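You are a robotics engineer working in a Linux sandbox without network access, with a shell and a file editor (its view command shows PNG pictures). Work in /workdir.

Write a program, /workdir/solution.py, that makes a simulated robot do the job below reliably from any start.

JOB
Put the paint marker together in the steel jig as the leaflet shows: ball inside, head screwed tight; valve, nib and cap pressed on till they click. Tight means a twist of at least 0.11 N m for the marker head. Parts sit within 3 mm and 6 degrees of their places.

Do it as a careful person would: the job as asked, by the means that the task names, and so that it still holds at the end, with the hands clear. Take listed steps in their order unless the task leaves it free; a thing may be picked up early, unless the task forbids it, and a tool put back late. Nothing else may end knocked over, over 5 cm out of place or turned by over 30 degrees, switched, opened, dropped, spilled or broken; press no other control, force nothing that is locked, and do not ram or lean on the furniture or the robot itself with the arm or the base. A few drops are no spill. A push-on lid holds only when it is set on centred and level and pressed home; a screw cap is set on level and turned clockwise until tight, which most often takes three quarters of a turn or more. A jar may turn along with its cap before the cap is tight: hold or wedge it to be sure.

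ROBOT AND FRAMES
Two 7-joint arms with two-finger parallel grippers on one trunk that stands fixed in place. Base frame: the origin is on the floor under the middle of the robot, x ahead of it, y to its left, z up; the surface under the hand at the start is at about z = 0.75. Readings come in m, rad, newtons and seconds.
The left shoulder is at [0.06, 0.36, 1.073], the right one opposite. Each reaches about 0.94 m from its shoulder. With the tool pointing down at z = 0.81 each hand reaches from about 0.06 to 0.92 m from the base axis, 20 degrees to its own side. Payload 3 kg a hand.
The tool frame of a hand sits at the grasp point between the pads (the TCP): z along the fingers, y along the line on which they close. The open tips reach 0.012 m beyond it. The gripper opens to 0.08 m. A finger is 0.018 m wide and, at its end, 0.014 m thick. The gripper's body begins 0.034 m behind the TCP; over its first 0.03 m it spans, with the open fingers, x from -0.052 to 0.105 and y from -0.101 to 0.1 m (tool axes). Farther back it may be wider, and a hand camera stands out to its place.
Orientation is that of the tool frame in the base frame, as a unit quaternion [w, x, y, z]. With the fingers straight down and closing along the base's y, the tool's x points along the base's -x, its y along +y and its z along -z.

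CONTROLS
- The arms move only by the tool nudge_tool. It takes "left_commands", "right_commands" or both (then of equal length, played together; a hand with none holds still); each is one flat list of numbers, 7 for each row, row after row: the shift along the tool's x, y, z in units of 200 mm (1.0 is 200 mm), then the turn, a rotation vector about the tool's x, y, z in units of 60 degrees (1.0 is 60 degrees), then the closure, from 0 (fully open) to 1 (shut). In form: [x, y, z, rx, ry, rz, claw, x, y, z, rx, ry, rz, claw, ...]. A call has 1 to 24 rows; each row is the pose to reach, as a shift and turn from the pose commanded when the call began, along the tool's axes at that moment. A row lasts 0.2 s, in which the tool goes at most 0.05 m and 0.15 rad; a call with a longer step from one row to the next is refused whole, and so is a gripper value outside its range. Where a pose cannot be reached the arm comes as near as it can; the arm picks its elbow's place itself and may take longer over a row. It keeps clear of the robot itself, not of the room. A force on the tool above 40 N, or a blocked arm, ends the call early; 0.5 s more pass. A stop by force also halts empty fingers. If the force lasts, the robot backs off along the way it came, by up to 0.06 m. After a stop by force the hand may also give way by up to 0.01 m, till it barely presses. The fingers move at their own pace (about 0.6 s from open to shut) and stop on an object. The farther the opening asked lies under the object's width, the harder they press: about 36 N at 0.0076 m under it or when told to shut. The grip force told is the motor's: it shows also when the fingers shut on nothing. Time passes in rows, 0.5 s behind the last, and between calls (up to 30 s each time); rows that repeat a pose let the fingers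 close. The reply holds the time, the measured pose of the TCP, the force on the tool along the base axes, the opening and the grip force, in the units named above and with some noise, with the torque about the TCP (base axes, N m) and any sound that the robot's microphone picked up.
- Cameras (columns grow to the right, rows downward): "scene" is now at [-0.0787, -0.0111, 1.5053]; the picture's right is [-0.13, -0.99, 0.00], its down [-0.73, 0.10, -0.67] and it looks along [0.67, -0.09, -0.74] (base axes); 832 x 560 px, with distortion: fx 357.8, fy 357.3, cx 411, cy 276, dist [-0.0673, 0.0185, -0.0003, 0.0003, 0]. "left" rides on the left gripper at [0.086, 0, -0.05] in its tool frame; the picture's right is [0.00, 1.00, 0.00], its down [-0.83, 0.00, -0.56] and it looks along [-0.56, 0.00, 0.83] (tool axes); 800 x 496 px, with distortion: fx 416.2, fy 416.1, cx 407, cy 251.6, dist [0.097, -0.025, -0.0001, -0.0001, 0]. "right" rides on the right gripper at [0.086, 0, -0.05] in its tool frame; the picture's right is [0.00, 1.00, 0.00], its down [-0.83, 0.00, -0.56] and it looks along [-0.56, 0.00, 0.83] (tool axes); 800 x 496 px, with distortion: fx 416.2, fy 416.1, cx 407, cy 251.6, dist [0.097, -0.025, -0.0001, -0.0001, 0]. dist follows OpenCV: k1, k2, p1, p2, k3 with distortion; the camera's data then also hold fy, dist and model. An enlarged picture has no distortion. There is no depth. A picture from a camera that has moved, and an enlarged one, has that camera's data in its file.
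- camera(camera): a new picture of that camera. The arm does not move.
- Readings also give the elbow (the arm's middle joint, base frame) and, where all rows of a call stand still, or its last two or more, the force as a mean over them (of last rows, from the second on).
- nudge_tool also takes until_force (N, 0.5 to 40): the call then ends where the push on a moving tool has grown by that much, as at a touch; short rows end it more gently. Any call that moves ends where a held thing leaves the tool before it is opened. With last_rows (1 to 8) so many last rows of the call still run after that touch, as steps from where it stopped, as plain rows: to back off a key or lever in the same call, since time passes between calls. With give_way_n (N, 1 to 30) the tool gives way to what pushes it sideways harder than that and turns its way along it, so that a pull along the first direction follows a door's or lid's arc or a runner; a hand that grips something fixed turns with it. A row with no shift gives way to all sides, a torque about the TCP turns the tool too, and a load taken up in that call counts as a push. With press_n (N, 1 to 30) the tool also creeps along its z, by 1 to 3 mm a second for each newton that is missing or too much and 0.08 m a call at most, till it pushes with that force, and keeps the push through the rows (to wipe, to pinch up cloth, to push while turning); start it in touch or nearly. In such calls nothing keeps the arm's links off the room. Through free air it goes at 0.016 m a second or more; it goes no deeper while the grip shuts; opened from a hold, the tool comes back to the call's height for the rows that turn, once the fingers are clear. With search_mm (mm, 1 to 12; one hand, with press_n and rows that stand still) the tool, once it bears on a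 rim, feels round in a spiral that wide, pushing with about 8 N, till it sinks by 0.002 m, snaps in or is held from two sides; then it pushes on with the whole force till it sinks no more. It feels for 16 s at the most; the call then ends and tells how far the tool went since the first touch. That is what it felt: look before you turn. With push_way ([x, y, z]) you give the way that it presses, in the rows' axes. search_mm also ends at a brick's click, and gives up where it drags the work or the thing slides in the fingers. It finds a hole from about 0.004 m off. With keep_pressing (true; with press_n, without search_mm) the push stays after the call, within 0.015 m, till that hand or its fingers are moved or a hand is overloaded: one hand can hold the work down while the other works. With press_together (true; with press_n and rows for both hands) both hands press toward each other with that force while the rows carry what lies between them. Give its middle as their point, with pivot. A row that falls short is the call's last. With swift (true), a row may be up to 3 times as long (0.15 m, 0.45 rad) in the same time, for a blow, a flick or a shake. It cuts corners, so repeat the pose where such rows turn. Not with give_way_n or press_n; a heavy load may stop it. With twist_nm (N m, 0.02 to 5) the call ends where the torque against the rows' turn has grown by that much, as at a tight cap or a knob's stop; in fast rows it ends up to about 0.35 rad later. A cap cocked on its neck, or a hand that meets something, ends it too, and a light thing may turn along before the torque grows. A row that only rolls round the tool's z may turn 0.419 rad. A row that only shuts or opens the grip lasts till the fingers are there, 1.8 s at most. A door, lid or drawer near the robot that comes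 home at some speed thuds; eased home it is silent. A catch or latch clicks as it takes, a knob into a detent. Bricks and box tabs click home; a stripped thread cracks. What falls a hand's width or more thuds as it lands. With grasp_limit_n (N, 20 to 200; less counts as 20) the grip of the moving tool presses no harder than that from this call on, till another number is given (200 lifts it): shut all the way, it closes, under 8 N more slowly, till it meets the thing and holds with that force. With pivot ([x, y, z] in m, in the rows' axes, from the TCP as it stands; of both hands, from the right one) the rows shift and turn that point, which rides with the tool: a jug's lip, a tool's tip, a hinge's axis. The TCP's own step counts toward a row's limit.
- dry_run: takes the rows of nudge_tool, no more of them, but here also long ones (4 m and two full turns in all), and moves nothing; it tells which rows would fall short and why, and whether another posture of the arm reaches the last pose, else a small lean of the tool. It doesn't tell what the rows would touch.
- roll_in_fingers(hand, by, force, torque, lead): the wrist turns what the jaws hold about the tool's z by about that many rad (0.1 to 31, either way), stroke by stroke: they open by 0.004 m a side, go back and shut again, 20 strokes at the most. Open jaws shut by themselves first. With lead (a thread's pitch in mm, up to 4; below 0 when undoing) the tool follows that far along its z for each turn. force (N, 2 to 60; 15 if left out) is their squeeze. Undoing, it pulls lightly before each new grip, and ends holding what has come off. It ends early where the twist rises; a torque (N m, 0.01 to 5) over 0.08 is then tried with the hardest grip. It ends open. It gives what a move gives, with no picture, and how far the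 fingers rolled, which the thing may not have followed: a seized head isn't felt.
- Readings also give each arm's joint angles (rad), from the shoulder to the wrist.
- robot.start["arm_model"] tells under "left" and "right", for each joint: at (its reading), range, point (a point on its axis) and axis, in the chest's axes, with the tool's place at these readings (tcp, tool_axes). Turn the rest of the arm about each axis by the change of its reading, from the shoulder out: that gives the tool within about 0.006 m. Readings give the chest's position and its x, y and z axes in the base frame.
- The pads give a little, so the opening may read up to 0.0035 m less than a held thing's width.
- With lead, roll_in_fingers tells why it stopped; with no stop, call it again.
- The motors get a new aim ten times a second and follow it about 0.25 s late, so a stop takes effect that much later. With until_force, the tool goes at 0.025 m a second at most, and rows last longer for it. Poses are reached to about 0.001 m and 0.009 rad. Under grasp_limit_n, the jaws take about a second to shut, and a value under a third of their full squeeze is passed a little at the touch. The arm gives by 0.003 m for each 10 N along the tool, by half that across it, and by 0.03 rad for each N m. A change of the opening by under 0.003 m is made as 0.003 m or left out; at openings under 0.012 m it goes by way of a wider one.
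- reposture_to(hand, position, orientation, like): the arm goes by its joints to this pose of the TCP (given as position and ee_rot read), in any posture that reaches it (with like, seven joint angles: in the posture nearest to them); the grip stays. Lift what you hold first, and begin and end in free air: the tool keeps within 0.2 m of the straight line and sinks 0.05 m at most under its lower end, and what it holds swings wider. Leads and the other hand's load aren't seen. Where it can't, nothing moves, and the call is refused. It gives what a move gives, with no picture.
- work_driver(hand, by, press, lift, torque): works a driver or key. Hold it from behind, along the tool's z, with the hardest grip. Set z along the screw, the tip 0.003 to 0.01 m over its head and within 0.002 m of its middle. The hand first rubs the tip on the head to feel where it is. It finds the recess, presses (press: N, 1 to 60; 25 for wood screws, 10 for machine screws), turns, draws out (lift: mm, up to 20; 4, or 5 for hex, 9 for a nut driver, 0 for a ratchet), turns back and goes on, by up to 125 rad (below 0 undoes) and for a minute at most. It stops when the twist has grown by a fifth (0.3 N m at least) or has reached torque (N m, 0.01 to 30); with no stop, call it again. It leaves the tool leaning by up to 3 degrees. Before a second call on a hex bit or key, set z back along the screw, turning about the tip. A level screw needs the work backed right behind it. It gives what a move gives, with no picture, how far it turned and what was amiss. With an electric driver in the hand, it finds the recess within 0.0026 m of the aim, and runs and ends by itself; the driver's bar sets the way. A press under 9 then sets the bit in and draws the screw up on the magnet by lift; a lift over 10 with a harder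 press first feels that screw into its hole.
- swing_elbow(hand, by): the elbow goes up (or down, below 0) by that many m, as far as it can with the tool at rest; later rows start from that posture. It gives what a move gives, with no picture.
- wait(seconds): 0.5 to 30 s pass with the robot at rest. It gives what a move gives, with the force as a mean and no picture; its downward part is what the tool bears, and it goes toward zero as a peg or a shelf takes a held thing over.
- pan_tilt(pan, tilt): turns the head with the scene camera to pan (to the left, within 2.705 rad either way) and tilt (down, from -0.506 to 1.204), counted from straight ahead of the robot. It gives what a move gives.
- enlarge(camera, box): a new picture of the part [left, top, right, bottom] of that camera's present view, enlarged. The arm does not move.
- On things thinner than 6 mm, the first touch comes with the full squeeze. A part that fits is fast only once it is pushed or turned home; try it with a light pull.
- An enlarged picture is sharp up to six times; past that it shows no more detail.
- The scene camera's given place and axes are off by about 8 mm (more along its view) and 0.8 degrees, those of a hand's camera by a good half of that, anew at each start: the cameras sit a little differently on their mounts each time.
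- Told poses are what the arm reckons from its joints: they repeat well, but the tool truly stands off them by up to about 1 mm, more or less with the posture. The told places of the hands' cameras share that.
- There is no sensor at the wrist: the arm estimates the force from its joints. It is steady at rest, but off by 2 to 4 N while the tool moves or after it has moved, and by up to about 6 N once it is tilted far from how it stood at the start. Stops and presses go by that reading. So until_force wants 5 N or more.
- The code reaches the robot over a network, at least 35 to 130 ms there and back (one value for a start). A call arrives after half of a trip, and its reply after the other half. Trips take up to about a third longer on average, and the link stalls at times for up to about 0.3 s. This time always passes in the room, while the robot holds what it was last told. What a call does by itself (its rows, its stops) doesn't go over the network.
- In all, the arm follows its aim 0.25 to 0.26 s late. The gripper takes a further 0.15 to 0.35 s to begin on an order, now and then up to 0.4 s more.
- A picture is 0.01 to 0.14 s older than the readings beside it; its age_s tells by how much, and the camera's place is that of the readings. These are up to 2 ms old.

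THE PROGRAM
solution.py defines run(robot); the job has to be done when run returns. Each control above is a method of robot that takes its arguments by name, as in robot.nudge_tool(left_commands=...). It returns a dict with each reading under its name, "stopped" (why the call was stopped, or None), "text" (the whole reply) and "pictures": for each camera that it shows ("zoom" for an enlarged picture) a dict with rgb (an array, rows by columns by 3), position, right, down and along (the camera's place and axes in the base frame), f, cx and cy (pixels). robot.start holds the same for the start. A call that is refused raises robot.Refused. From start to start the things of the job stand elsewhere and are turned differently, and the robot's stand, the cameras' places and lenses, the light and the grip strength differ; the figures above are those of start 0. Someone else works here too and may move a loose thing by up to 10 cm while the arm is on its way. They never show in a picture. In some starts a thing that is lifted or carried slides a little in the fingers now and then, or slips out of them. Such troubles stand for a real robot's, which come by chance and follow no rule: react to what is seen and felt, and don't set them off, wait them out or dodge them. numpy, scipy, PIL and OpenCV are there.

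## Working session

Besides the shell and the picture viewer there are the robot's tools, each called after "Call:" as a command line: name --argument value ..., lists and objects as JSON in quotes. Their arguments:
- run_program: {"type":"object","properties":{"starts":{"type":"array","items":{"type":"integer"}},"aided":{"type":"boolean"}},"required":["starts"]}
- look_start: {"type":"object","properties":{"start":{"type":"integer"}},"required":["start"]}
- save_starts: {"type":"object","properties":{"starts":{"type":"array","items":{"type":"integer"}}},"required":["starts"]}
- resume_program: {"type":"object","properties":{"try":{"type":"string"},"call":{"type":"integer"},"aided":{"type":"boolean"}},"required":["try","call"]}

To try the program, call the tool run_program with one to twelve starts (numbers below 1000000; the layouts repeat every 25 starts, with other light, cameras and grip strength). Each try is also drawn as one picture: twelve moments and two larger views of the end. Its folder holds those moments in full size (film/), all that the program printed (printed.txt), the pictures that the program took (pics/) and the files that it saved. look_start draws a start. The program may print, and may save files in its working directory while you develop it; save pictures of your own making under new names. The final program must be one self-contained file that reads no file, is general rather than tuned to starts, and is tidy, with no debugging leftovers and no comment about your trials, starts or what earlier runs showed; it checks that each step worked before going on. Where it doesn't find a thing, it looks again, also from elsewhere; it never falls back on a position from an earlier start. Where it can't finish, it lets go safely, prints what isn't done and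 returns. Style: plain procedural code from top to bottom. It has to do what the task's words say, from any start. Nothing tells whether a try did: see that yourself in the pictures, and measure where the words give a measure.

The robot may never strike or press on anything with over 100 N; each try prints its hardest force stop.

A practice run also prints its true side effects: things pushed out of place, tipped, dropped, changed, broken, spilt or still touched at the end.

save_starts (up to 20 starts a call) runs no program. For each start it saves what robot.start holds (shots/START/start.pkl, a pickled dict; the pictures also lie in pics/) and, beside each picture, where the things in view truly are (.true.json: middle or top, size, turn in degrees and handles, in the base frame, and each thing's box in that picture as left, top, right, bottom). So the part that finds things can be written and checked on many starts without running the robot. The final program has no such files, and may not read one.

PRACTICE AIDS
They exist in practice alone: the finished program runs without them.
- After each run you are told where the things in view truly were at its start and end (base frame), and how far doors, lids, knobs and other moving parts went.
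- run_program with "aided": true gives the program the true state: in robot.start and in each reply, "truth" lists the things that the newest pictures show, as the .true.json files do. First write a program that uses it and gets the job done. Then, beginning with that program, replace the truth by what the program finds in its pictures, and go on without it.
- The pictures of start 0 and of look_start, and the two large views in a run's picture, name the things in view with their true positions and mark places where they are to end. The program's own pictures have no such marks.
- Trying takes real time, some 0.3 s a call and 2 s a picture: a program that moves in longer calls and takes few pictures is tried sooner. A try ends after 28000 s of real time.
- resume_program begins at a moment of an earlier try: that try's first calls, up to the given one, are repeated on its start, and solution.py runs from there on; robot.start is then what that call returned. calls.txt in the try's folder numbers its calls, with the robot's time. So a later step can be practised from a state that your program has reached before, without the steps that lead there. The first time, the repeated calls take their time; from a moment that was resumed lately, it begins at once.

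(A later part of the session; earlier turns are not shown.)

```bash
cd /workdir; cat > tab.py <<'E'
import json,pickle,glob,os,sys
T={}
for s in sorted(int(x) for x in os.listdir('shots')):
    d={}
    for c in ['scene','left','right']:
        for t in json.load(open(f'shots/{s}/pics/000_{c}.true.json'))['things']:
            d[t['name']]=t
    T[s]=d
names=sorted({n for d in T.values() for n in d})
print(names)
for n in names:
    print(n)
    for s,d in T.items():
        if n in d:
            t=d[n]; print('  ',s,t['centre'],t['size'],'yaw',t['yaw'],'tilt',t['tilt'],t['foot_top_z'])
        else: print('  ',s,None)
for s in T:
    p=pickle.load(open(f'shots/{s}/start.pkl','rb'))
    print(s,p['left_position'],p['right_position'],p['chest position'],p['head pan, tilt'] if 'head pan, tilt' in p else None,p['pictures']['scene']['position'],p['pictures']['scene']['f'],p['pictures']['left']['f'],p['pictures']['left']['rgb'].shape,p['pictures']['left']['position']-p['left_position'])
E
python3 tab.py
```

```text
['desk calendar', 'marker barrel', 'marker cap', 'marker head', 'marker nib', 'marker valve', 'mixing ball', 'paint marker board', 'paint marker leaflet', 'purple tape roll', 'steel jig', 'yellow flow ring']
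desk calendar
   0 None
   1 None
   2 None
   3 None
   4 None
   5 None
   6 None
   7 None
   8 None
   9 None
   10 None
   11 None
   12 None
   13 None
   14 None
   15 None
   16 None
   17 None
   18 None
   19 None
   20 None
   21 [0.995, -0.365, 0.814] [0.23, 0.09, 0.128] yaw 4.0 tilt 0 [0.75, 0.878]
   22 None
   23 None
   24 None
   25 None
   26 None
   27 None
   28 None
   29 None
   30 None
marker barrel
   0 [0.763, -0.196, 0.773] [0.046, 0.028, 0.099] yaw -99.0 tilt 90 [0.75, 0.796]
   1 [0.78, -0.032, 0.807] [0.046, 0.028, 0.099] yaw 54.0 tilt 0 [0.758, 0.857]
   2 [0.77, 0.065, 0.807] [0.046, 0.028, 0.099] yaw -1.0 tilt 0 [0.758, 0.857]
   3 [0.773, -0.055, 0.764] [0.046, 0.028, 0.099] yaw -9.0 tilt 90 [0.75, 0.778]
   4 [0.849, -0.176, 0.764] [0.046, 0.028, 0.099] yaw 92.0 tilt 90 [0.75, 0.778]
   5 [0.783, -0.073, 0.807] [0.046, 0.028, 0.099] yaw -113.0 tilt 0 [0.758, 0.857]
   6 [0.848, -0.11, 0.807] [0.046, 0.028, 0.099] yaw -180.0 tilt 0 [0.758, 0.857]
   7 [0.751, -0.054, 0.764] [0.046, 0.028, 0.099] yaw -28.0 tilt 90 [0.75, 0.778]
   8 [0.745, 0.151, 0.764] [0.046, 0.028, 0.099] yaw -171.0 tilt 90 [0.75, 0.778]
   9 [0.829, -0.075, 0.807] [0.046, 0.028, 0.099] yaw 166.0 tilt 0 [0.758, 0.857]
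   10 [0.742, -0.103, 0.807] [0.046, 0.028, 0.099] yaw 104.0 tilt 0 [0.758, 0.857]
   11 [0.805, -0.116, 0.807] [0.046, 0.028, 0.099] yaw 171.0 tilt 0 [0.758, 0.857]
   12 [0.73, -0.13, 0.807] [0.046, 0.028, 0.099] yaw 149.0 tilt 0 [0.758, 0.857]
   13 [0.618, 0.126, 0.807] [0.046, 0.028, 0.099] yaw -72.0 tilt 0 [0.758, 0.857]
   14 [0.777, 0.047, 0.807] [0.046, 0.028, 0.099] yaw -172.0 tilt 0 [0.758, 0.857]
   15 [0.741, 0.02, 0.807] [0.046, 0.028, 0.099] yaw -135.0 tilt 0 [0.758, 0.857]
   16 [0.646, 0.258, 0.764] [0.046, 0.028, 0.099] yaw -167.0 tilt 90 [0.75, 0.778]
   17 [0.794, -0.171, 0.807] [0.046, 0.028, 0.099] yaw 10.0 tilt 0 [0.758, 0.857]
   18 [0.485, -0.031, 0.807] [0.046, 0.028, 0.099] yaw -32.0 tilt 0 [0.758, 0.857]
   19 [0.795, -0.144, 0.773] [0.046, 0.028, 0.099] yaw -74.0 tilt 90 [0.75, 0.796]
   20 [0.773, -0.036, 0.807] [0.046, 0.028, 0.099] yaw -81.0 tilt 0 [0.758, 0.857]
   21 [0.856, -0.181, 0.764] [0.046, 0.028, 0.099] yaw -130.0 tilt 90 [0.75, 0.778]
   22 [0.734, 0.006, 0.807] [0.046, 0.028, 0.099] yaw -32.0 tilt 0 [0.758, 0.857]
   23 [0.757, -0.046, 0.807] [0.046, 0.028, 0.099] yaw 10.0 tilt 0 [0.758, 0.857]
   24 [0.789, -0.134, 0.807] [0.046, 0.028, 0.099] yaw -121.0 tilt 0 [0.758, 0.857]
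   25 [0.763, -0.196, 0.773] [0.046, 0.028, 0.099] yaw -99.0 tilt 90 [0.75, 0.796]
   26 [0.78, -0.032, 0.807] [0.046, 0.028, 0.099] yaw 54.0 tilt 0 [0.758, 0.857]
   27 [0.77, 0.065, 0.807] [0.046, 0.028, 0.099] yaw -1.0 tilt 0 [0.758, 0.857]
   28 [0.773, -0.055, 0.764] [0.046, 0.028, 0.099] yaw -9.0 tilt 90 [0.75, 0.778]
   29 [0.849, -0.176, 0.764] [0.046, 0.028, 0.099] yaw 92.0 tilt 90 [0.75, 0.778]
   30 [0.783, -0.073, 0.807] [0.046, 0.028, 0.099] yaw -113.0 tilt 0 [0.758, 0.857]
marker cap
   0 [0.766, -0.058, 0.772] [0.029, 0.029, 0.043] yaw 84.0 tilt 89 [0.754, 0.79]
   1 [0.505, -0.021, 0.772] [0.029, 0.029, 0.043] yaw -5.0 tilt 90 [0.758, 0.787]
   2 [0.495, 0.191, 0.772] [0.029, 0.029, 0.043] yaw -171.0 tilt 88 [0.754, 0.79]
   3 [0.807, 0.091, 0.772] [0.029, 0.029, 0.043] yaw 95.0 tilt 90 [0.755, 0.789]
   4 [0.591, -0.012, 0.772] [0.029, 0.029, 0.043] yaw 176.0 tilt 88 [0.754, 0.79]
   5 [0.644, 0.102, 0.769] [0.029, 0.029, 0.043] yaw 130.0 tilt 105 [0.746, 0.793]
   6 [0.725, 0.006, 0.772] [0.029, 0.029, 0.043] yaw 169.0 tilt 90 [0.758, 0.787]
   7 [0.711, 0.143, 0.773] [0.029, 0.029, 0.043] yaw 77.0 tilt 90 [0.754, 0.791]
   8 [0.355, 0.039, 0.765] [0.029, 0.029, 0.043] yaw -178.0 tilt 90 [0.747, 0.782]
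   9 [0.589, 0.02, 0.772] [0.029, 0.029, 0.043] yaw 135.0 tilt 90 [0.758, 0.787]
   10 [0.502, -0.125, 0.772] [0.029, 0.029, 0.043] yaw 31.0 tilt 90 [0.758, 0.787]
   11 [0.668, -0.01, 0.772] [0.029, 0.029, 0.043] yaw -29.0 tilt 90 [0.758, 0.787]
   12 [0.355, -0.045, 0.765] [0.029, 0.029, 0.043] yaw -157.0 tilt 90 [0.747, 0.783]
   13 [0.499, 0.107, 0.772] [0.029, 0.029, 0.043] yaw 33.0 tilt 90 [0.758, 0.787]
   14 [0.552, 0.104, 0.772] [0.029, 0.029, 0.043] yaw 155.0 tilt 90 [0.758, 0.787]
   15 [0.462, 0.117, 0.77] [0.029, 0.029, 0.043] yaw 180.0 tilt 75 [0.75, 0.789]
   16 [0.79, 0.118, 0.773] [0.029, 0.029, 0.043] yaw -143.0 tilt 90 [0.754, 0.791]
   17 [0.474, -0.062, 0.765] [0.029, 0.029, 0.043] yaw -171.0 tilt 90 [0.747, 0.782]
   18 [0.532, 0.104, 0.773] [0.029, 0.029, 0.043] yaw 4.0 tilt 90 [0.756, 0.789]
   19 [0.662, 0.038, 0.773] [0.029, 0.029, 0.043] yaw 101.0 tilt 90 [0.752, 0.793]
   20 [0.64, 0.139, 0.772] [0.029, 0.029, 0.043] yaw 54.0 tilt 88 [0.753, 0.791]
   21 [0.609, 0.032, 0.772] [0.029, 0.029, 0.043] yaw 9.0 tilt 91 [0.754, 0.79]
   22 [0.524, 0.123, 0.772] [0.029, 0.029, 0.043] yaw 146.0 tilt 90 [0.758, 0.787]
   23 [0.505, 0.058, 0.773] [0.029, 0.029, 0.043] yaw 60.0 tilt 90 [0.752, 0.793]
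   24 [0.658, -0.013, 0.772] [0.029, 0.029, 0.043] yaw 25.0 tilt 89 [0.754, 0.791]
   25 [0.766, -0.058, 0.772] [0.029, 0.029, 0.043] yaw 84.0 tilt 89 [0.754, 0.79]
   26 [0.505, -0.021, 0.772] [0.029, 0.029, 0.043] yaw -5.0 tilt 90 [0.758, 0.787]
   27 [0.495, 0.191, 0.772] [0.029, 0.029, 0.043] yaw -171.0 tilt 88 [0.754, 0.79]
   28 [0.807, 0.091, 0.772] [0.029, 0.029, 0.043] yaw 95.0 tilt 90 [0.755, 0.789]
   29 [0.591, -0.012, 0.772] [0.029, 0.029, 0.043] yaw 176.0 tilt 88 [0.754, 0.79]
   30 [0.644, 0.102, 0.769] [0.029, 0.029, 0.043] yaw 130.0 tilt 105 [0.746, 0.793]
marker head
   0 [0.635, 0.029, 0.774] [0.032, 0.032, 0.045] yaw 139.0 tilt 88 [0.753, 0.794]
   1 [0.507, 0.128, 0.774] [0.032, 0.032, 0.045] yaw -66.0 tilt 90 [0.758, 0.79]
   2 [0.488, -0.01, 0.768] [0.032, 0.032, 0.045] yaw -52.0 tilt 108 [0.742, 0.794]
   3 [0.588, 0.058, 0.774] [0.032, 0.032, 0.045] yaw 61.0 tilt 90 [0.754, 0.794]
   4 [0.536, -0.022, 0.774] [0.032, 0.032, 0.045] yaw 75.0 tilt 90 [0.752, 0.796]
   5 [0.605, -0.051, 0.774] [0.032, 0.032, 0.045] yaw -164.0 tilt 90 [0.758, 0.79]
   6 [0.649, -0.099, 0.774] [0.032, 0.032, 0.045] yaw -147.0 tilt 90 [0.758, 0.79]
   7 [0.428, 0.045, 0.766] [0.032, 0.032, 0.045] yaw -2.0 tilt 90 [0.745, 0.787]
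   8 [0.52, 0.043, 0.774] [0.032, 0.032, 0.045] yaw -166.0 tilt 90 [0.758, 0.79]
   9 [0.546, -0.077, 0.774] [0.032, 0.032, 0.045] yaw 138.0 tilt 90 [0.758, 0.79]
   10 [0.546, 0.149, 0.766] [0.032, 0.032, 0.045] yaw -83.0 tilt 90 [0.747, 0.785]
   11 [0.592, 0.027, 0.774] [0.032, 0.032, 0.045] yaw -76.0 tilt 90 [0.758, 0.79]
   12 [0.641, -0.021, 0.774] [0.032, 0.032, 0.045] yaw 25.0 tilt 90 [0.758, 0.79]
   13 [0.783, 0.036, 0.774] [0.032, 0.032, 0.045] yaw -45.0 tilt 90 [0.758, 0.79]
   14 [0.583, 0.014, 0.774] [0.032, 0.032, 0.045] yaw -129.0 tilt 90 [0.758, 0.79]
   15 [0.498, 0.176, 0.774] [0.032, 0.032, 0.045] yaw 83.0 tilt 90 [0.755, 0.793]
   16 [0.512, 0.202, 0.766] [0.032, 0.032, 0.045] yaw -6.0 tilt 90 [0.745, 0.788]
   17 [0.657, 0.054, 0.766] [0.032, 0.032, 0.045] yaw -136.0 tilt 90 [0.744, 0.788]
   18 [0.614, 0.099, 0.774] [0.032, 0.032, 0.045] yaw 162.0 tilt 90 [0.754, 0.794]
   19 [0.584, -0.063, 0.774] [0.032, 0.032, 0.045] yaw -128.0 tilt 90 [0.758, 0.79]
   20 [0.863, 0.2, 0.766] [0.032, 0.032, 0.045] yaw 42.0 tilt 90 [0.747, 0.785]
   21 [0.501, -0.13, 0.774] [0.032, 0.032, 0.045] yaw 59.0 tilt 90 [0.753, 0.795]
   22 [0.425, 0.021, 0.766] [0.032, 0.032, 0.045] yaw -178.0 tilt 90 [0.748, 0.784]
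   23 [0.558, -0.108, 0.767] [0.032, 0.032, 0.045] yaw -21.0 tilt 85 [0.746, 0.789]
   24 [0.574, -0.133, 0.774] [0.032, 0.032, 0.045] yaw -144.0 tilt 90 [0.753, 0.795]
   25 [0.635, 0.029, 0.774] [0.032, 0.032, 0.045] yaw 139.0 tilt 88 [0.753, 0.794]
   26 [0.507, 0.128, 0.774] [0.032, 0.032, 0.045] yaw -66.0 tilt 90 [0.758, 0.79]
   27 [0.488, -0.01, 0.768] [0.032, 0.032, 0.045] yaw -52.0 tilt 108 [0.742, 0.794]
   28 [0.588, 0.058, 0.774] [0.032, 0.032, 0.045] yaw 61.0 tilt 90 [0.754, 0.794]
   29 [0.536, -0.022, 0.774] [0.032, 0.032, 0.045] yaw 75.0 tilt 90 [0.752, 0.796]
   30 [0.605, -0.051, 0.774] [0.032, 0.032, 0.045] yaw -164.0 tilt 90 [0.758, 0.79]
marker nib
   0 [0.444, 0.039, 0.758] [0.015, 0.015, 0.035] yaw 5.0 tilt 90 [0.748, 0.768]
   1 [0.745, 0.135, 0.765] [0.015, 0.015, 0.035] yaw 102.0 tilt 90 [0.758, 0.773]
   2 [0.453, 0.145, 0.757] [0.015, 0.015, 0.035] yaw 165.0 tilt 90 [0.749, 0.766]
   3 [0.628, 0.186, 0.765] [0.015, 0.015, 0.035] yaw 58.0 tilt 90 [0.757, 0.774]
   4 [0.598, -0.089, 0.765] [0.015, 0.015, 0.035] yaw 116.0 tilt 90 [0.757, 0.774]
   5 [0.729, -0.104, 0.762] [0.015, 0.015, 0.035] yaw -142.0 tilt 75 [0.747, 0.776]
   6 [0.582, -0.043, 0.765] [0.015, 0.015, 0.035] yaw 148.0 tilt 90 [0.758, 0.773]
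   7 [0.659, 0.203, 0.757] [0.015, 0.015, 0.035] yaw 101.0 tilt 90 [0.749, 0.766]
   8 [0.814, -0.091, 0.758] [0.015, 0.015, 0.035] yaw -11.0 tilt 90 [0.748, 0.767]
   9 [0.729, 0.044, 0.765] [0.015, 0.015, 0.035] yaw 99.0 tilt 90 [0.758, 0.773]
   10 [0.465, 0.048, 0.757] [0.015, 0.015, 0.035] yaw 128.0 tilt 90 [0.747, 0.768]
   11 [0.532, 0.02, 0.765] [0.015, 0.015, 0.035] yaw -15.0 tilt 90 [0.758, 0.773]
   12 [0.525, -0.165, 0.765] [0.015, 0.015, 0.035] yaw 157.0 tilt 90 [0.757, 0.774]
   13 [0.682, 0.082, 0.765] [0.015, 0.015, 0.035] yaw -103.0 tilt 90 [0.758, 0.773]
   14 [0.739, 0.161, 0.758] [0.015, 0.015, 0.035] yaw 105.0 tilt 90 [0.748, 0.767]
   15 [0.692, 0.117, 0.765] [0.015, 0.015, 0.035] yaw 87.0 tilt 90 [0.757, 0.774]
   16 [0.634, 0.083, 0.765] [0.015, 0.015, 0.035] yaw 69.0 tilt 90 [0.757, 0.774]
   17 [0.6, -0.14, 0.765] [0.015, 0.015, 0.035] yaw 37.0 tilt 90 [0.757, 0.774]
   18 [0.734, 0.047, 0.765] [0.015, 0.015, 0.035] yaw 49.0 tilt 90 [0.757, 0.774]
   19 [0.692, 0.119, 0.757] [0.015, 0.015, 0.035] yaw -106.0 tilt 90 [0.747, 0.768]
   20 [0.698, -0.07, 0.758] [0.015, 0.015, 0.035] yaw 92.0 tilt 90 [0.748, 0.767]
   21 [0.717, -0.071, 0.765] [0.015, 0.015, 0.035] yaw 123.0 tilt 90 [0.757, 0.774]
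   22 [0.715, 0.06, 0.765] [0.015, 0.015, 0.035] yaw -21.0 tilt 90 [0.758, 0.773]
   23 [0.625, 0.025, 0.765] [0.015, 0.015, 0.035] yaw 93.0 tilt 90 [0.757, 0.774]
   24 [0.83, -0.203, 0.762] [0.015, 0.015, 0.035] yaw -146.0 tilt 74 [0.747, 0.777]
   25 [0.444, 0.039, 0.758] [0.015, 0.015, 0.035] yaw 5.0 tilt 90 [0.748, 0.768]
   26 [0.745, 0.135, 0.765] [0.015, 0.015, 0.035] yaw 102.0 tilt 90 [0.758, 0.773]
   27 [0.453, 0.145, 0.757] [0.015, 0.015, 0.035] yaw 165.0 tilt 90 [0.749, 0.766]
   28 [0.628, 0.186, 0.765] [0.015, 0.015, 0.035] yaw 58.0 tilt 90 [0.757, 0.774]
   29 [0.598, -0.089, 0.765] [0.015, 0.015, 0.035] yaw 116.0 tilt 90 [0.757, 0.774]
   30 [0.729, -0.104, 0.762] [0.015, 0.015, 0.035] yaw -142.0 tilt 75 [0.747, 0.776]
marker valve
   0 [0.814, -0.015, 0.761] [0.023, 0.023, 0.026] yaw -84.0 tilt 76 [0.745, 0.777]
   1 [0.782, 0.062, 0.773] [0.023, 0.023, 0.026] yaw -174.0 tilt 1 [0.76, 0.786]
   2 [0.777, -0.013, 0.761] [0.023, 0.023, 0.026] yaw 172.0 tilt 76 [0.743, 0.779]
   3 [0.763, 0.172, 0.771] [0.023, 0.023, 0.026] yaw -8.0 tilt 0 [0.758, 0.784]
   4 [0.726, -0.093, 0.771] [0.023, 0.023, 0.026] yaw 157.0 tilt 0 [0.758, 0.784]
   5 [0.719, 0.008, 0.771] [0.023, 0.023, 0.026] yaw -24.0 tilt 0 [0.758, 0.784]
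   6 [0.77, -0.049, 0.771] [0.023, 0.023, 0.026] yaw -78.0 tilt 0 [0.758, 0.784]
   7 [0.858, 0.163, 0.761] [0.023, 0.023, 0.026] yaw 89.0 tilt 76 [0.745, 0.777]
   8 [0.718, -0.012, 0.771] [0.023, 0.023, 0.026] yaw -155.0 tilt 0 [0.758, 0.784]
   9 [0.775, 0.015, 0.771] [0.023, 0.023, 0.026] yaw 46.0 tilt 0 [0.758, 0.784]
   10 [0.653, -0.019, 0.771] [0.023, 0.023, 0.026] yaw -160.0 tilt 0 [0.758, 0.784]
   11 [0.871, -0.017, 0.76] [0.023, 0.023, 0.026] yaw 27.0 tilt 115 [0.743, 0.778]
   12 [0.762, -0.08, 0.773] [0.023, 0.023, 0.026] yaw -180.0 tilt 0 [0.76, 0.786]
   13 [0.777, 0.088, 0.772] [0.023, 0.023, 0.026] yaw -14.0 tilt 6 [0.758, 0.786]
   14 [0.809, 0.113, 0.771] [0.023, 0.023, 0.026] yaw -67.0 tilt 0 [0.758, 0.784]
   15 [0.519, 0.045, 0.771] [0.023, 0.023, 0.026] yaw -88.0 tilt 0 [0.758, 0.784]
   16 [0.705, 0.108, 0.771] [0.023, 0.023, 0.026] yaw 63.0 tilt 0 [0.758, 0.784]
   17 [0.516, -0.156, 0.763] [0.023, 0.023, 0.026] yaw -24.0 tilt 0 [0.75, 0.776]
   18 [0.816, 0.077, 0.761] [0.023, 0.023, 0.026] yaw -30.0 tilt 76 [0.745, 0.777]
   19 [0.771, -0.001, 0.771] [0.023, 0.023, 0.026] yaw -72.0 tilt 0 [0.758, 0.784]
   20 [0.662, 0.089, 0.771] [0.023, 0.023, 0.026] yaw 1.0 tilt 0 [0.758, 0.784]
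   21 [0.772, 0.035, 0.771] [0.023, 0.023, 0.026] yaw 124.0 tilt 0 [0.758, 0.784]
   22 [0.664, 0.096, 0.771] [0.023, 0.023, 0.026] yaw 1.0 tilt 0 [0.758, 0.784]
   23 [0.68, 0.101, 0.763] [0.023, 0.023, 0.026] yaw -151.0 tilt 0 [0.75, 0.776]
   24 [0.794, -0.05, 0.771] [0.023, 0.023, 0.026] yaw 50.0 tilt 0 [0.758, 0.784]
   25 [0.814, -0.015, 0.761] [0.023, 0.023, 0.026] yaw -84.0 tilt 76 [0.745, 0.777]
   26 [0.782, 0.062, 0.773] [0.023, 0.023, 0.026] yaw -174.0 tilt 1 [0.76, 0.786]
   27 [0.777, -0.013, 0.761] [0.023, 0.023, 0.026] yaw 172.0 tilt 76 [0.743, 0.779]
   28 [0.763, 0.172, 0.771] [0.023, 0.023, 0.026] yaw -8.0 tilt 0 [0.758, 0.784]
   29 [0.726, -0.093, 0.771] [0.023, 0.023, 0.026] yaw 157.0 tilt 0 [0.758, 0.784]
   30 [0.719, 0.008, 0.771] [0.023, 0.023, 0.026] yaw -24.0 tilt 0 [0.758, 0.784]
mixing ball
   0 [0.513, -0.003, 0.764] [0.013, 0.013, 0.013] yaw 151.0 tilt 0 [0.758, 0.771]
   1 [0.501, 0.027, 0.764] [0.013, 0.013, 0.013] yaw -21.0 tilt 0 [0.758, 0.771]
   2 [0.715, 0.0, 0.756] [0.013, 0.013, 0.013] yaw 96.0 tilt 0 [0.75, 0.763]
   3 [0.727, 0.1, 0.764] [0.013, 0.013, 0.013] yaw 95.0 tilt 0 [0.758, 0.771]
   4 [0.572, -0.187, 0.764] [0.013, 0.013, 0.013] yaw 54.0 tilt 0 [0.758, 0.771]
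   5 [0.661, -0.013, 0.764] [0.013, 0.013, 0.013] yaw -167.0 tilt 0 [0.758, 0.771]
   6 [0.667, -0.034, 0.764] [0.013, 0.013, 0.013] yaw -35.0 tilt 0 [0.758, 0.771]
   7 [0.759, 0.189, 0.764] [0.013, 0.013, 0.013] yaw 157.0 tilt 0 [0.758, 0.771]
   8 [0.59, 0.07, 0.764] [0.013, 0.013, 0.013] yaw 55.0 tilt 0 [0.758, 0.771]
   9 [0.61, 0.098, 0.756] [0.013, 0.013, 0.013] yaw 100.0 tilt 0 [0.75, 0.763]
   10 [0.522, 0.005, 0.764] [0.013, 0.013, 0.013] yaw 179.0 tilt 0 [0.758, 0.771]
   11 [0.592, -0.057, 0.764] [0.013, 0.013, 0.013] yaw 157.0 tilt 0 [0.758, 0.771]
   12 [0.646, -0.095, 0.764] [0.013, 0.013, 0.013] yaw -116.0 tilt 0 [0.758, 0.771]
   13 [0.546, -0.025, 0.764] [0.013, 0.013, 0.013] yaw 175.0 tilt 0 [0.758, 0.771]
   14 [0.707, 0.104, 0.764] [0.013, 0.013, 0.013] yaw 29.0 tilt 0 [0.758, 0.771]
   15 [0.565, 0.139, 0.772] [0.013, 0.013, 0.013] yaw 170.0 tilt 1 [0.766, 0.779]
   16 [0.717, 0.184, 0.764] [0.013, 0.013, 0.013] yaw 51.0 tilt 0 [0.758, 0.771]
   17 [0.684, -0.099, 0.764] [0.013, 0.013, 0.013] yaw -46.0 tilt 0 [0.758, 0.771]
   18 [0.479, 0.07, 0.765] [0.013, 0.013, 0.013] yaw -55.0 tilt 0 [0.758, 0.771]
   19 [0.613, 0.098, 0.756] [0.013, 0.013, 0.013] yaw -17.0 tilt 0 [0.75, 0.763]
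< truncated lines 215-263 >
...98, 0.883] [0.42, 0.193, 0.265] yaw -180.0 tilt 0 [0.75, 1.015]
   5 [0.65, -0.398, 0.883] [0.42, 0.193, 0.265] yaw -180.0 tilt 0 [0.75, 1.015]
   6 [0.75, -0.448, 0.883] [0.42, 0.193, 0.265] yaw -180.0 tilt 0 [0.75, 1.015]
   7 [0.7, -0.298, 0.883] [0.42, 0.193, 0.265] yaw -180.0 tilt 0 [0.75, 1.015]
   8 [0.65, -0.398, 0.883] [0.42, 0.193, 0.265] yaw -180.0 tilt 0 [0.75, 1.015]
   9 [0.7, -0.398, 0.883] [0.42, 0.193, 0.265] yaw -180.0 tilt 0 [0.75, 1.015]
   10 [0.65, -0.448, 0.883] [0.42, 0.193, 0.265] yaw -180.0 tilt 0 [0.75, 1.015]
   11 [0.7, -0.448, 0.883] [0.42, 0.193, 0.265] yaw -180.0 tilt 0 [0.75, 1.015]
   12 [0.65, -0.498, 0.883] [0.42, 0.193, 0.265] yaw -180.0 tilt 0 [0.75, 1.015]
   13 [0.651, -0.351, 0.883] [0.42, 0.193, 0.265] yaw 179.0 tilt 0 [0.75, 1.015]
   14 [0.7, -0.348, 0.883] [0.42, 0.193, 0.265] yaw -180.0 tilt 0 [0.75, 1.015]
   15 [0.65, -0.298, 0.883] [0.42, 0.193, 0.265] yaw -180.0 tilt 0 [0.75, 1.015]
   16 [0.75, -0.298, 0.883] [0.42, 0.193, 0.265] yaw -180.0 tilt 0 [0.75, 1.015]
   17 [0.7, -0.498, 0.883] [0.42, 0.193, 0.265] yaw -180.0 tilt 0 [0.75, 1.015]
   18 [0.65, -0.348, 0.883] [0.42, 0.193, 0.265] yaw -180.0 tilt 0 [0.75, 1.015]
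   19 [0.7, -0.398, 0.883] [0.42, 0.193, 0.265] yaw -180.0 tilt 0 [0.75, 1.015]
   20 [0.65, -0.348, 0.883] [0.42, 0.193, 0.265] yaw -180.0 tilt 0 [0.75, 1.015]
   21 [0.65, -0.448, 0.883] [0.42, 0.193, 0.265] yaw -180.0 tilt 0 [0.75, 1.015]
   22 [0.65, -0.348, 0.883] [0.42, 0.193, 0.265] yaw -180.0 tilt 0 [0.75, 1.015]
   23 [0.65, -0.398, 0.883] [0.42, 0.193, 0.265] yaw -180.0 tilt 0 [0.75, 1.015]
   24 [0.7, -0.498, 0.883] [0.42, 0.193, 0.265] yaw -180.0 tilt 0 [0.75, 1.015]
   25 [0.65, -0.448, 0.883] [0.42, 0.193, 0.265] yaw -180.0 tilt 0 [0.75, 1.015]
   26 [0.65, -0.348, 0.883] [0.42, 0.193, 0.265] yaw -180.0 tilt 0 [0.75, 1.015]
   27 [0.65, -0.298, 0.883] [0.42, 0.193, 0.265] yaw -180.0 tilt 0 [0.75, 1.015]
   28 [0.7, -0.298, 0.883] [0.42, 0.193, 0.265] yaw -180.0 tilt 0 [0.75, 1.015]
   29 [0.65, -0.498, 0.883] [0.42, 0.193, 0.265] yaw -180.0 tilt 0 [0.75, 1.015]
   30 [0.65, -0.398, 0.883] [0.42, 0.193, 0.265] yaw -180.0 tilt 0 [0.75, 1.015]
purple tape roll
   0 [0.468, -0.311, 0.772] [0.074, 0.07, 0.045] yaw 0.0 tilt 0 [0.75, 0.795]
   1 [0.468, -0.211, 0.772] [0.074, 0.07, 0.045] yaw 0.0 tilt 0 [0.75, 0.795]
   2 [0.468, -0.161, 0.772] [0.074, 0.07, 0.045] yaw 0.0 tilt 0 [0.75, 0.795]
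   3 [0.518, -0.161, 0.772] [0.074, 0.07, 0.045] yaw 0.0 tilt 0 [0.75, 0.795]
   4 [0.468, -0.361, 0.772] [0.074, 0.07, 0.045] yaw 0.0 tilt 0 [0.75, 0.795]
   5 [0.468, -0.261, 0.772] [0.074, 0.07, 0.045] yaw 0.0 tilt 0 [0.75, 0.795]
   6 [0.568, -0.311, 0.772] [0.074, 0.07, 0.045] yaw 0.0 tilt 0 [0.75, 0.795]
   7 [0.518, -0.161, 0.772] [0.074, 0.07, 0.045] yaw 0.0 tilt 0 [0.75, 0.795]
   8 [0.468, -0.261, 0.772] [0.074, 0.07, 0.045] yaw 0.0 tilt 0 [0.75, 0.795]
   9 [0.518, -0.261, 0.772] [0.074, 0.07, 0.045] yaw 0.0 tilt 0 [0.75, 0.795]
   10 [0.468, -0.311, 0.772] [0.074, 0.07, 0.045] yaw 0.0 tilt 0 [0.75, 0.795]
   11 [0.518, -0.311, 0.772] [0.074, 0.07, 0.045] yaw 0.0 tilt 0 [0.75, 0.795]
   12 [0.468, -0.361, 0.772] [0.074, 0.07, 0.045] yaw 0.0 tilt 0 [0.75, 0.795]
   13 [0.468, -0.211, 0.772] [0.074, 0.07, 0.045] yaw 0.0 tilt 0 [0.75, 0.795]
   14 [0.518, -0.211, 0.772] [0.074, 0.07, 0.045] yaw 0.0 tilt 0 [0.75, 0.795]
   15 [0.468, -0.161, 0.772] [0.074, 0.07, 0.045] yaw 0.0 tilt 0 [0.75, 0.795]
   16 [0.568, -0.161, 0.772] [0.074, 0.07, 0.045] yaw 0.0 tilt 0 [0.75, 0.795]
   17 [0.518, -0.361, 0.772] [0.074, 0.07, 0.045] yaw 0.0 tilt 0 [0.75, 0.795]
   18 [0.468, -0.211, 0.772] [0.074, 0.07, 0.045] yaw 0.0 tilt 0 [0.75, 0.795]
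   19 [0.518, -0.261, 0.772] [0.074, 0.07, 0.045] yaw 0.0 tilt 0 [0.75, 0.795]
   20 [0.468, -0.211, 0.772] [0.074, 0.07, 0.045] yaw 0.0 tilt 0 [0.75, 0.795]
   21 [0.468, -0.311, 0.772] [0.074, 0.07, 0.045] yaw 0.0 tilt 0 [0.75, 0.795]
   22 [0.468, -0.211, 0.772] [0.074, 0.07, 0.045] yaw 0.0 tilt 0 [0.75, 0.795]
   23 [0.468, -0.261, 0.772] [0.074, 0.07, 0.045] yaw 0.0 tilt 0 [0.75, 0.795]
   24 [0.518, -0.361, 0.772] [0.074, 0.07, 0.045] yaw 0.0 tilt 0 [0.75, 0.795]
   25 [0.468, -0.311, 0.772] [0.074, 0.07, 0.045] yaw 0.0 tilt 0 [0.75, 0.795]
   26 [0.468, -0.211, 0.772] [0.074, 0.07, 0.045] yaw 0.0 tilt 0 [0.75, 0.795]
   27 [0.468, -0.161, 0.772] [0.074, 0.07, 0.045] yaw 0.0 tilt 0 [0.75, 0.795]
   28 [0.518, -0.161, 0.772] [0.074, 0.07, 0.045] yaw 0.0 tilt 0 [0.75, 0.795]
   29 [0.468, -0.361, 0.772] [0.074, 0.07, 0.045] yaw 0.0 tilt 0 [0.75, 0.795]
   30 [0.468, -0.261, 0.772] [0.074, 0.07, 0.045] yaw 0.0 tilt 0 [0.75, 0.795]
steel jig
   0 [0.609, -0.124, 0.776] [0.1, 0.08, 0.036] yaw 23.0 tilt 0 [0.758, 0.794]
   1 [0.612, -0.009, 0.776] [0.1, 0.08, 0.036] yaw 175.0 tilt 0 [0.758, 0.794]
   2 [0.649, 0.108, 0.776] [0.1, 0.08, 0.036] yaw -80.0 tilt 0 [0.758, 0.794]
   3 [0.693, 0.03, 0.776] [0.1, 0.08, 0.036] yaw 10.0 tilt 0 [0.758, 0.794]
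   4 [0.666, -0.176, 0.776] [0.1, 0.08, 0.036] yaw -13.0 tilt 0 [0.758, 0.794]
   5 [0.486, 0.033, 0.776] [0.1, 0.08, 0.036] yaw 153.0 tilt 0 [0.758, 0.794]
   6 [0.751, -0.128, 0.776] [0.1, 0.08, 0.036] yaw 162.0 tilt 0 [0.758, 0.794]
   7 [0.616, 0.005, 0.775] [0.1, 0.08, 0.036] yaw -177.0 tilt 10 [0.75, 0.801]
   8 [0.541, -0.075, 0.776] [0.1, 0.08, 0.036] yaw 144.0 tilt 0 [0.758, 0.794]
   9 [0.658, -0.082, 0.776] [0.1, 0.08, 0.036] yaw -65.0 tilt 0 [0.758, 0.794]
   10 [0.63, -0.09, 0.776] [0.1, 0.08, 0.036] yaw -180.0 tilt 0 [0.758, 0.794]
   11 [0.691, -0.149, 0.775] [0.1, 0.08, 0.036] yaw -125.0 tilt 6 [0.75, 0.8]
   12 [0.624, -0.184, 0.776] [0.1, 0.08, 0.036] yaw -113.0 tilt 0 [0.758, 0.794]
   13 [0.637, -0.009, 0.776] [0.1, 0.08, 0.036] yaw -168.0 tilt 0 [0.758, 0.794]
   14 [0.68, 0.01, 0.776] [0.1, 0.08, 0.036] yaw -180.0 tilt 0 [0.758, 0.794]
   15 [0.608, 0.026, 0.776] [0.1, 0.08, 0.036] yaw 22.0 tilt 0 [0.758, 0.794]
   16 [0.764, 0.022, 0.776] [0.1, 0.08, 0.036] yaw -164.0 tilt 0 [0.758, 0.794]
   17 [0.702, -0.186, 0.776] [0.1, 0.08, 0.036] yaw -174.0 tilt 0 [0.758, 0.794]
   18 [0.761, -0.035, 0.776] [0.1, 0.08, 0.036] yaw 97.0 tilt 0 [0.758, 0.794]
   19 [0.68, -0.04, 0.776] [0.1, 0.08, 0.036] yaw -180.0 tilt 0 [0.758, 0.794]
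   20 [0.473, 0.028, 0.776] [0.1, 0.08, 0.036] yaw -153.0 tilt 7 [0.75, 0.802]
   21 [0.616, -0.119, 0.776] [0.1, 0.08, 0.036] yaw 51.0 tilt 0 [0.758, 0.794]
   22 [0.603, -0.002, 0.776] [0.1, 0.08, 0.036] yaw 179.0 tilt 0 [0.758, 0.794]
   23 [0.649, -0.07, 0.776] [0.1, 0.08, 0.036] yaw 107.0 tilt 0 [0.758, 0.794]
   24 [0.66, -0.202, 0.774] [0.1, 0.08, 0.036] yaw 93.0 tilt 7 [0.75, 0.799]
   25 [0.609, -0.124, 0.776] [0.1, 0.08, 0.036] yaw 23.0 tilt 0 [0.758, 0.794]
   26 [0.612, -0.009, 0.776] [0.1, 0.08, 0.036] yaw 175.0 tilt 0 [0.758, 0.794]
   27 [0.649, 0.108, 0.776] [0.1, 0.08, 0.036] yaw -80.0 tilt 0 [0.758, 0.794]
   28 [0.693, 0.03, 0.776] [0.1, 0.08, 0.036] yaw 10.0 tilt 0 [0.758, 0.794]
   29 [0.666, -0.176, 0.776] [0.1, 0.08, 0.036] yaw -13.0 tilt 0 [0.758, 0.794]
   30 [0.486, 0.033, 0.776] [0.1, 0.08, 0.036] yaw 153.0 tilt 0 [0.758, 0.794]
yellow flow ring
   0 [0.699, -0.016, 0.762] [0.021, 0.021, 0.009] yaw 145.0 tilt 0 [0.758, 0.767]
   1 [0.679, 0.114, 0.762] [0.021, 0.021, 0.009] yaw 29.0 tilt 0 [0.758, 0.767]
   2 [0.539, 0.107, 0.762] [0.021, 0.021, 0.009] yaw 174.0 tilt 0 [0.758, 0.767]
   3 [0.683, 0.104, 0.762] [0.021, 0.021, 0.009] yaw 155.0 tilt 0 [0.758, 0.767]
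   4 [0.784, -0.032, 0.762] [0.021, 0.021, 0.009] yaw -36.0 tilt 0 [0.758, 0.767]
   5 [0.654, -0.048, 0.762] [0.021, 0.021, 0.009] yaw 62.0 tilt 0 [0.758, 0.767]
   6 [0.849, 0.008, 0.762] [0.021, 0.021, 0.009] yaw 72.0 tilt 0 [0.758, 0.767]
   7 [0.596, 0.091, 0.762] [0.021, 0.021, 0.009] yaw 25.0 tilt 0 [0.758, 0.767]
   8 [0.675, 0.088, 0.763] [0.021, 0.021, 0.009] yaw 92.0 tilt 0 [0.758, 0.767]
   9 [0.541, 0.049, 0.762] [0.021, 0.021, 0.009] yaw -173.0 tilt 0 [0.758, 0.767]
   10 [0.763, 0.012, 0.762] [0.021, 0.021, 0.009] yaw -72.0 tilt 0 [0.758, 0.767]
   11 [0.776, -0.03, 0.762] [0.021, 0.021, 0.009] yaw 3.0 tilt 0 [0.758, 0.767]
   12 [0.491, -0.08, 0.762] [0.021, 0.021, 0.009] yaw -49.0 tilt 0 [0.758, 0.767]
   13 [0.505, 0.052, 0.762] [0.021, 0.021, 0.009] yaw -52.0 tilt 0 [0.758, 0.767]
   14 [0.633, 0.135, 0.762] [0.021, 0.021, 0.009] yaw -37.0 tilt 0 [0.758, 0.767]
   15 [0.764, 0.144, 0.762] [0.021, 0.021, 0.009] yaw 7.0 tilt 0 [0.758, 0.767]
   16 [0.608, 0.021, 0.762] [0.021, 0.021, 0.009] yaw 150.0 tilt 0 [0.758, 0.767]
   17 [0.793, -0.021, 0.762] [0.021, 0.021, 0.009] yaw 4.0 tilt 0 [0.758, 0.767]
   18 [0.663, 0.146, 0.759] [0.021, 0.021, 0.009] yaw 20.0 tilt 34 [0.748, 0.771]
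   19 [0.514, 0.063, 0.76] [0.021, 0.021, 0.009] yaw -91.0 tilt 90 [0.746, 0.773]
   20 [0.539, 0.135, 0.762] [0.021, 0.021, 0.009] yaw 173.0 tilt 0 [0.758, 0.767]
   21 [0.61, -0.03, 0.762] [0.021, 0.021, 0.009] yaw 15.0 tilt 0 [0.758, 0.767]
   22 [0.748, 0.114, 0.762] [0.021, 0.021, 0.009] yaw -96.0 tilt 0 [0.758, 0.767]
   23 [0.569, 0.098, 0.759] [0.021, 0.021, 0.009] yaw -124.0 tilt 28 [0.748, 0.769]
   24 [0.58, -0.076, 0.762] [0.021, 0.021, 0.009] yaw 84.0 tilt 0 [0.758, 0.767]
   25 [0.699, -0.016, 0.762] [0.021, 0.021, 0.009] yaw 145.0 tilt 0 [0.758, 0.767]
   26 [0.679, 0.114, 0.762] [0.021, 0.021, 0.009] yaw 29.0 tilt 0 [0.758, 0.767]
   27 [0.539, 0.107, 0.762] [0.021, 0.021, 0.009] yaw 174.0 tilt 0 [0.758, 0.767]
   28 [0.683, 0.104, 0.762] [0.021, 0.021, 0.009] yaw 155.0 tilt 0 [0.758, 0.767]
   29 [0.784, -0.032, 0.762] [0.021, 0.021, 0.009] yaw -36.0 tilt 0 [0.758, 0.767]
   30 [0.654, -0.048, 0.762] [0.021, 0.021, 0.009] yaw 62.0 tilt 0 [0.758, 0.767]
0 [0.5153, 0.1571, 1.05] [0.5961, -0.2859, 1.055] [-0.0001, -0.0, 1.0728] [-0.129, 0.834] [-0.0787 -0.0111  1.5053] 357.8 416.2 (496, 800, 3) [-0.0866  0.0005  0.0508]
1 [0.4972, 0.2213, 1.0744] [0.6147, -0.2258, 1.088] [-0.0002, -0.0, 1.073] [0.052, 0.787] [-0.0754  0.0045  1.5096] 448.6 416.2 (496, 800, 3) [-0.0857 -0.0006  0.0509]
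2 [0.5133, 0.3034, 1.0828] [0.5427, -0.1559, 1.0992] [-0.0001, 0.0001, 1.0729] [0.211, 0.843] [-0.0804  0.0179  1.5047] 424.6 416.2 (496, 800, 3) [-0.086  -0.0005  0.0508]
3 [0.5581, 0.2818, 1.0282] [0.5902, -0.1828, 1.1004] [-0.0001, -0.0001, 1.0731] [0.042, 0.764] [-0.0742  0.0037  1.5115] 393.2 416.2 (496, 800, 3) [-0.0871  0.0002  0.0509]
4 [0.6359, 0.1416, 1.0407] [0.4461, -0.3393, 1.0183] [0.0, 0.0001, 1.073] [-0.098, 0.796] [-0.0763 -0.0086  1.5087] 435.7 416.2 (496, 800, 3) [-0.0867 -0.0003  0.0509]
5 [0.5169, 0.1539, 1.1025] [0.6071, -0.2748, 1.0487] [0.0002, -0.0, 1.073] None [-1.4895  0.8304  2.0599] 708.2 416.2 (496, 800, 3) [-0.0856  0.0004  0.0509]
6 [0.5556, 0.2126, 1.0291] [0.4459, -0.2959, 1.1059] [-0.0, 0.0002, 1.0728] [-0.133, 0.757] [-0.0745 -0.0119  1.5122] 413.0 416.2 (496, 800, 3) [-0.086  -0.0005  0.0509]
7 [0.6047, 0.311, 1.0169] [0.5718, -0.1496, 1.0727] [0.0001, -0.0001, 1.0729] [0.007, 0.85] [-7.4800e-02  7.0000e-04  1.4993e+00] 421.6 416.2 (496, 800, 3) [-0.0857 -0.0006  0.0507]
8 [0.5537, 0.1965, 1.0589] [0.5863, -0.2265, 1.0335] [-0.0001, -0.0, 1.0729] [0.084, 0.876] [-0.0808  0.007   1.5018] 408.9 416.2 (496, 800, 3) [-0.0864 -0.0007  0.0507]
9 [0.5684, 0.212, 1.0588] [0.4977, -0.2385, 1.1075] [-0.0001, 0.0, 1.0727] [-0.103, 0.785] [-0.0757 -0.0091  1.5096] 385.0 416.2 (496, 800, 3) [-0.0862 -0.0003  0.0503]
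10 [0.6186, 0.1876, 1.0342] [0.5139, -0.303, 1.11] [-0.0002, 0.0001, 1.0732] [0.112, 0.871] [-0.0807  0.0094  1.5022] 340.4 416.2 (496, 800, 3) [-0.0867 -0.0002  0.0506]
11 [0.6386, 0.1722, 1.0387] [0.5314, -0.2627, 1.0118] [-0.0, -0.0001, 1.0731] [-0.169, 0.798] [-0.0772 -0.0148  1.5086] 349.1 416.2 (496, 800, 3) [-0.086   0.0007  0.0509]
12 [0.6719, 0.1936, 1.103] [0.5777, -0.3301, 1.0563] [0.0001, -0.0001, 1.073] [-0.208, 0.867] [-0.0818 -0.0174  1.5025] 427.3 416.2 (496, 800, 3) [-0.0858 -0.0004  0.0509]
13 [0.5354, 0.2865, 1.0256] [0.5552, -0.2272, 1.0184] [0.0001, -0.0001, 1.0731] [-0.012, 0.819] [-7.7100e-02 -1.2000e-03  1.5068e+00] 396.1 416.2 (496, 800, 3) [-0.0868  0.0001  0.0506]
14 [0.4958, 0.2977, 1.1139] [0.493, -0.192, 1.0079] [-0.0001, -0.0001, 1.073] [0.042, 0.771] [-0.0746  0.0037  1.5109] 440.6 416.2 (496, 800, 3) [-0.087  -0.0003  0.0509]
15 [0.5723, 0.3518, 1.0588] [0.5676, -0.2036, 1.0671] [-0.0002, 0.0, 1.073] [0.093, 0.803] [-0.0766  0.0082  1.5081] 374.3 416.2 (496, 800, 3) [-0.0869  0.      0.0509]
16 [0.5696, 0.3814, 1.0388] [0.5457, -0.1486, 1.0978] [-0.0001, -0.0001, 1.0731] [0.215, 0.792] [-0.0777  0.0188  1.5091] 461.3 416.2 (496, 800, 3) [-0.0856  0.0002  0.0508]
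17 [0.4087, 0.0348, 1.0765] [0.4439, -0.2793, 1.0395] [-0.0, 0.0001, 1.073] [0.019, 0.82] [-0.0772  0.0016  1.5066] 404.4 416.2 (496, 800, 3) [-0.0867  0.0002  0.0507]
18 [0.5645, 0.2664, 1.0805] [0.5683, -0.1926, 1.0568] [-0.0001, 0.0, 1.0731] [0.101, 0.824] [-0.0778  0.0087  1.5063] 454.9 416.2 (496, 800, 3) [-0.0865  0.0007  0.0511]
19 [0.5222, 0.2643, 1.0512] [0.5098, -0.1477, 1.1029] [-0.0, 0.0, 1.0729] [-0.003, 0.808] [-7.6500e-02 -2.0000e-04  1.5076e+00] 363.4 416.2 (496, 800, 3) [-0.0857 -0.0005  0.0509]
20 [0.4889, 0.1944, 1.0681] [0.5295, -0.1732, 1.0809] [0.0, -0.0001, 1.073] [0.143, 0.86] [-0.0804  0.012   1.5031] 362.6 416.2 (496, 800, 3) [-0.0864  0.0003  0.0508]
21 [0.5259, 0.1167, 1.0505] [0.619, -0.2954, 1.0185] [0.0001, 0.0, 1.073] [-0.077, 0.822] [-0.0775 -0.0067  1.5064] 459.9 416.2 (496, 800, 3) [-0.0855  0.0003  0.0511]
22 [0.5288, 0.2766, 1.0239] [0.5405, -0.1441, 1.0831] [-0.0003, -0.0, 1.073] [-0.031, 0.845] [-0.0786 -0.0026  1.5045] 377.7 416.2 (496, 800, 3) [-0.0855  0.0006  0.0505]
23 [0.5717, 0.2097, 1.0488] [0.6068, -0.2002, 1.0121] [-0.0, -0.0, 1.0729] [0.017, 0.806] [-7.6400e-02  1.5000e-03  1.5078e+00] 344.5 416.2 (496, 800, 3) [-0.0869 -0.0003  0.0511]
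24 [0.4817, 0.0569, 1.0105] [0.4685, -0.2664, 1.0827] [0.0, 0.0, 1.073] [-0.157, 0.763] [-0.0752 -0.0141  1.5117] 462.4 416.2 (496, 800, 3) [-0.0858  0.0003  0.0509]
25 [0.614, 0.1958, 1.0527] [0.4803, -0.269, 1.1166] [-0.0001, 0.0001, 1.073] [-0.176, 0.845] [-0.0799 -0.015   1.5045] 396.6 416.2 (496, 800, 3) [-8.54e-02  1.00e-04  5.11e-02]
26 [0.5658, 0.3187, 1.0861] [0.6352, -0.1996, 1.0691] [0.0001, -0.0001, 1.0731] [-0.04, 0.803] [-0.0763 -0.0035  1.508 ] 387.8 416.2 (496, 800, 3) [-0.0867 -0.0002  0.0508]
27 [0.5181, 0.3231, 1.0849] [0.5165, -0.1826, 1.0295] [0.0, -0.0001, 1.073] [0.225, 0.852] [-0.0812  0.0189  1.5039] 343.9 416.2 (496, 800, 3) [-0.0867  0.      0.0509]
28 [0.5742, 0.2979, 1.0818] [0.5878, -0.106, 1.1027] [0.0001, 0.0, 1.0731] [-0.051, 0.805] [-0.0763 -0.0044  1.508 ] 349.8 416.2 (496, 800, 3) [-0.0861 -0.0005  0.0508]
29 [0.6694, 0.1383, 1.0692] [0.4985, -0.3417, 1.0469] [-0.0001, 0.0001, 1.0729] [-0.051, 0.815] [-0.077  -0.0045  1.507 ] 405.0 416.2 (496, 800, 3) [-0.0855 -0.0006  0.0508]
30 [0.6234, 0.2653, 1.0928] [0.5427, -0.2109, 1.1087] [-0.0001, -0.0, 1.0731] [0.033, 0.822] [-0.0773  0.0029  1.5065] 466.5 416.2 (496, 800, 3) [-0.0856 -0.0006  0.0509]
```

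```bash
cd /workdir; cat > base.py <<'E'
import numpy as np, cv2, pickle
from scipy.spatial.transform import Rotation as Rot, Slerp
def quat_R(q): return Rot.from_quat([q[1],q[2],q[3],q[0]]).as_matrix()
def R_quat(R):
    q=Rot.from_matrix(R).as_quat(); return [float(q[3]),float(q[0]),float(q[1]),float(q[2])]
def unit(v): v=np.array(v,float); return v/np.linalg.norm(v)
def Rz(a): return Rot.from_rotvec([0,0,a]).as_matrix()
def Ry(a): return Rot.from_rotvec([0,a,0]).as_matrix()
def Rx(a): return Rot.from_rotvec([a,0,0]).as_matrix()
DOWN=np.diag([-1.,1,-1])
S={}
def pose(h): return np.array(S['r'][h+'_position']),quat_R(S['r'][h+'_ee_rot'])
def move(robot,h,p,R,claw=0,step=0.04,**kw):
    p=np.array(p,float)
    for it in range(6):
        p0,R0=pose(h)
        d=R0.T@(p-p0); w=Rot.from_matrix(R0.T@R).as_rotvec()
        n=max(1,int(np.ceil(max(np.linalg.norm(d)/step,np.linalg.norm(w)/0.14))))
        rows=[]
        for k in range(1,min(n,23)+1):
            rows+=list(d*k/n/0.2)+list(w*k/n/(np.pi/3))+[claw]
        rows+=rows[-7:]
        S['r']=robot.nudge_tool(**{h+'_commands':[float(x) for x in rows]},**kw)
        if n<=23 or S['r']['stopped']: break
    return S['r']
CAM_P=np.array([0.086,0,-0.05]); CAM_A=np.array([-0.5646,0,0.8253])
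def look(robot,h,target,dist,R):
    p=np.array(target)-R@(CAM_P+CAM_A*dist)
    return move(robot,h,p,R)
E
cat > ex1.py <<'E'
def run(robot):
    S['r']=robot.start
    T={t['name']:t for t in robot.start['truth']} if isinstance(robot.start['truth'],list) else robot.start['truth']
    print(robot.start['truth'])
    move(robot,'right',[0.3,-0.45,1.2],DOWN)
    print(S['r']['text'])
    print(S['r'].keys(), S['r']['pictures'].keys())
    # left camera toward leaflet
    R=Rz(-np.pi/2)@Ry(-0.5)@DOWN
    print(R@CAM_A)
    look(robot,'left',[0.65,-0.44,0.88],0.36,R)
    print(S['r']['text'])
    r=robot.camera(camera='left')
    for box in ([0,0,400,248],[400,0,800,248],[0,248,400,496],[400,248,800,496]):
        r=robot.enlarge(camera='left',box=box)
        print({k:(v.shape if k=='rgb' else v) for k,v in r['pictures']['zoom'].items()})
    print(r['text'])
E
cat base.py ex1.py > solution.py
```

```text
(no output)
```

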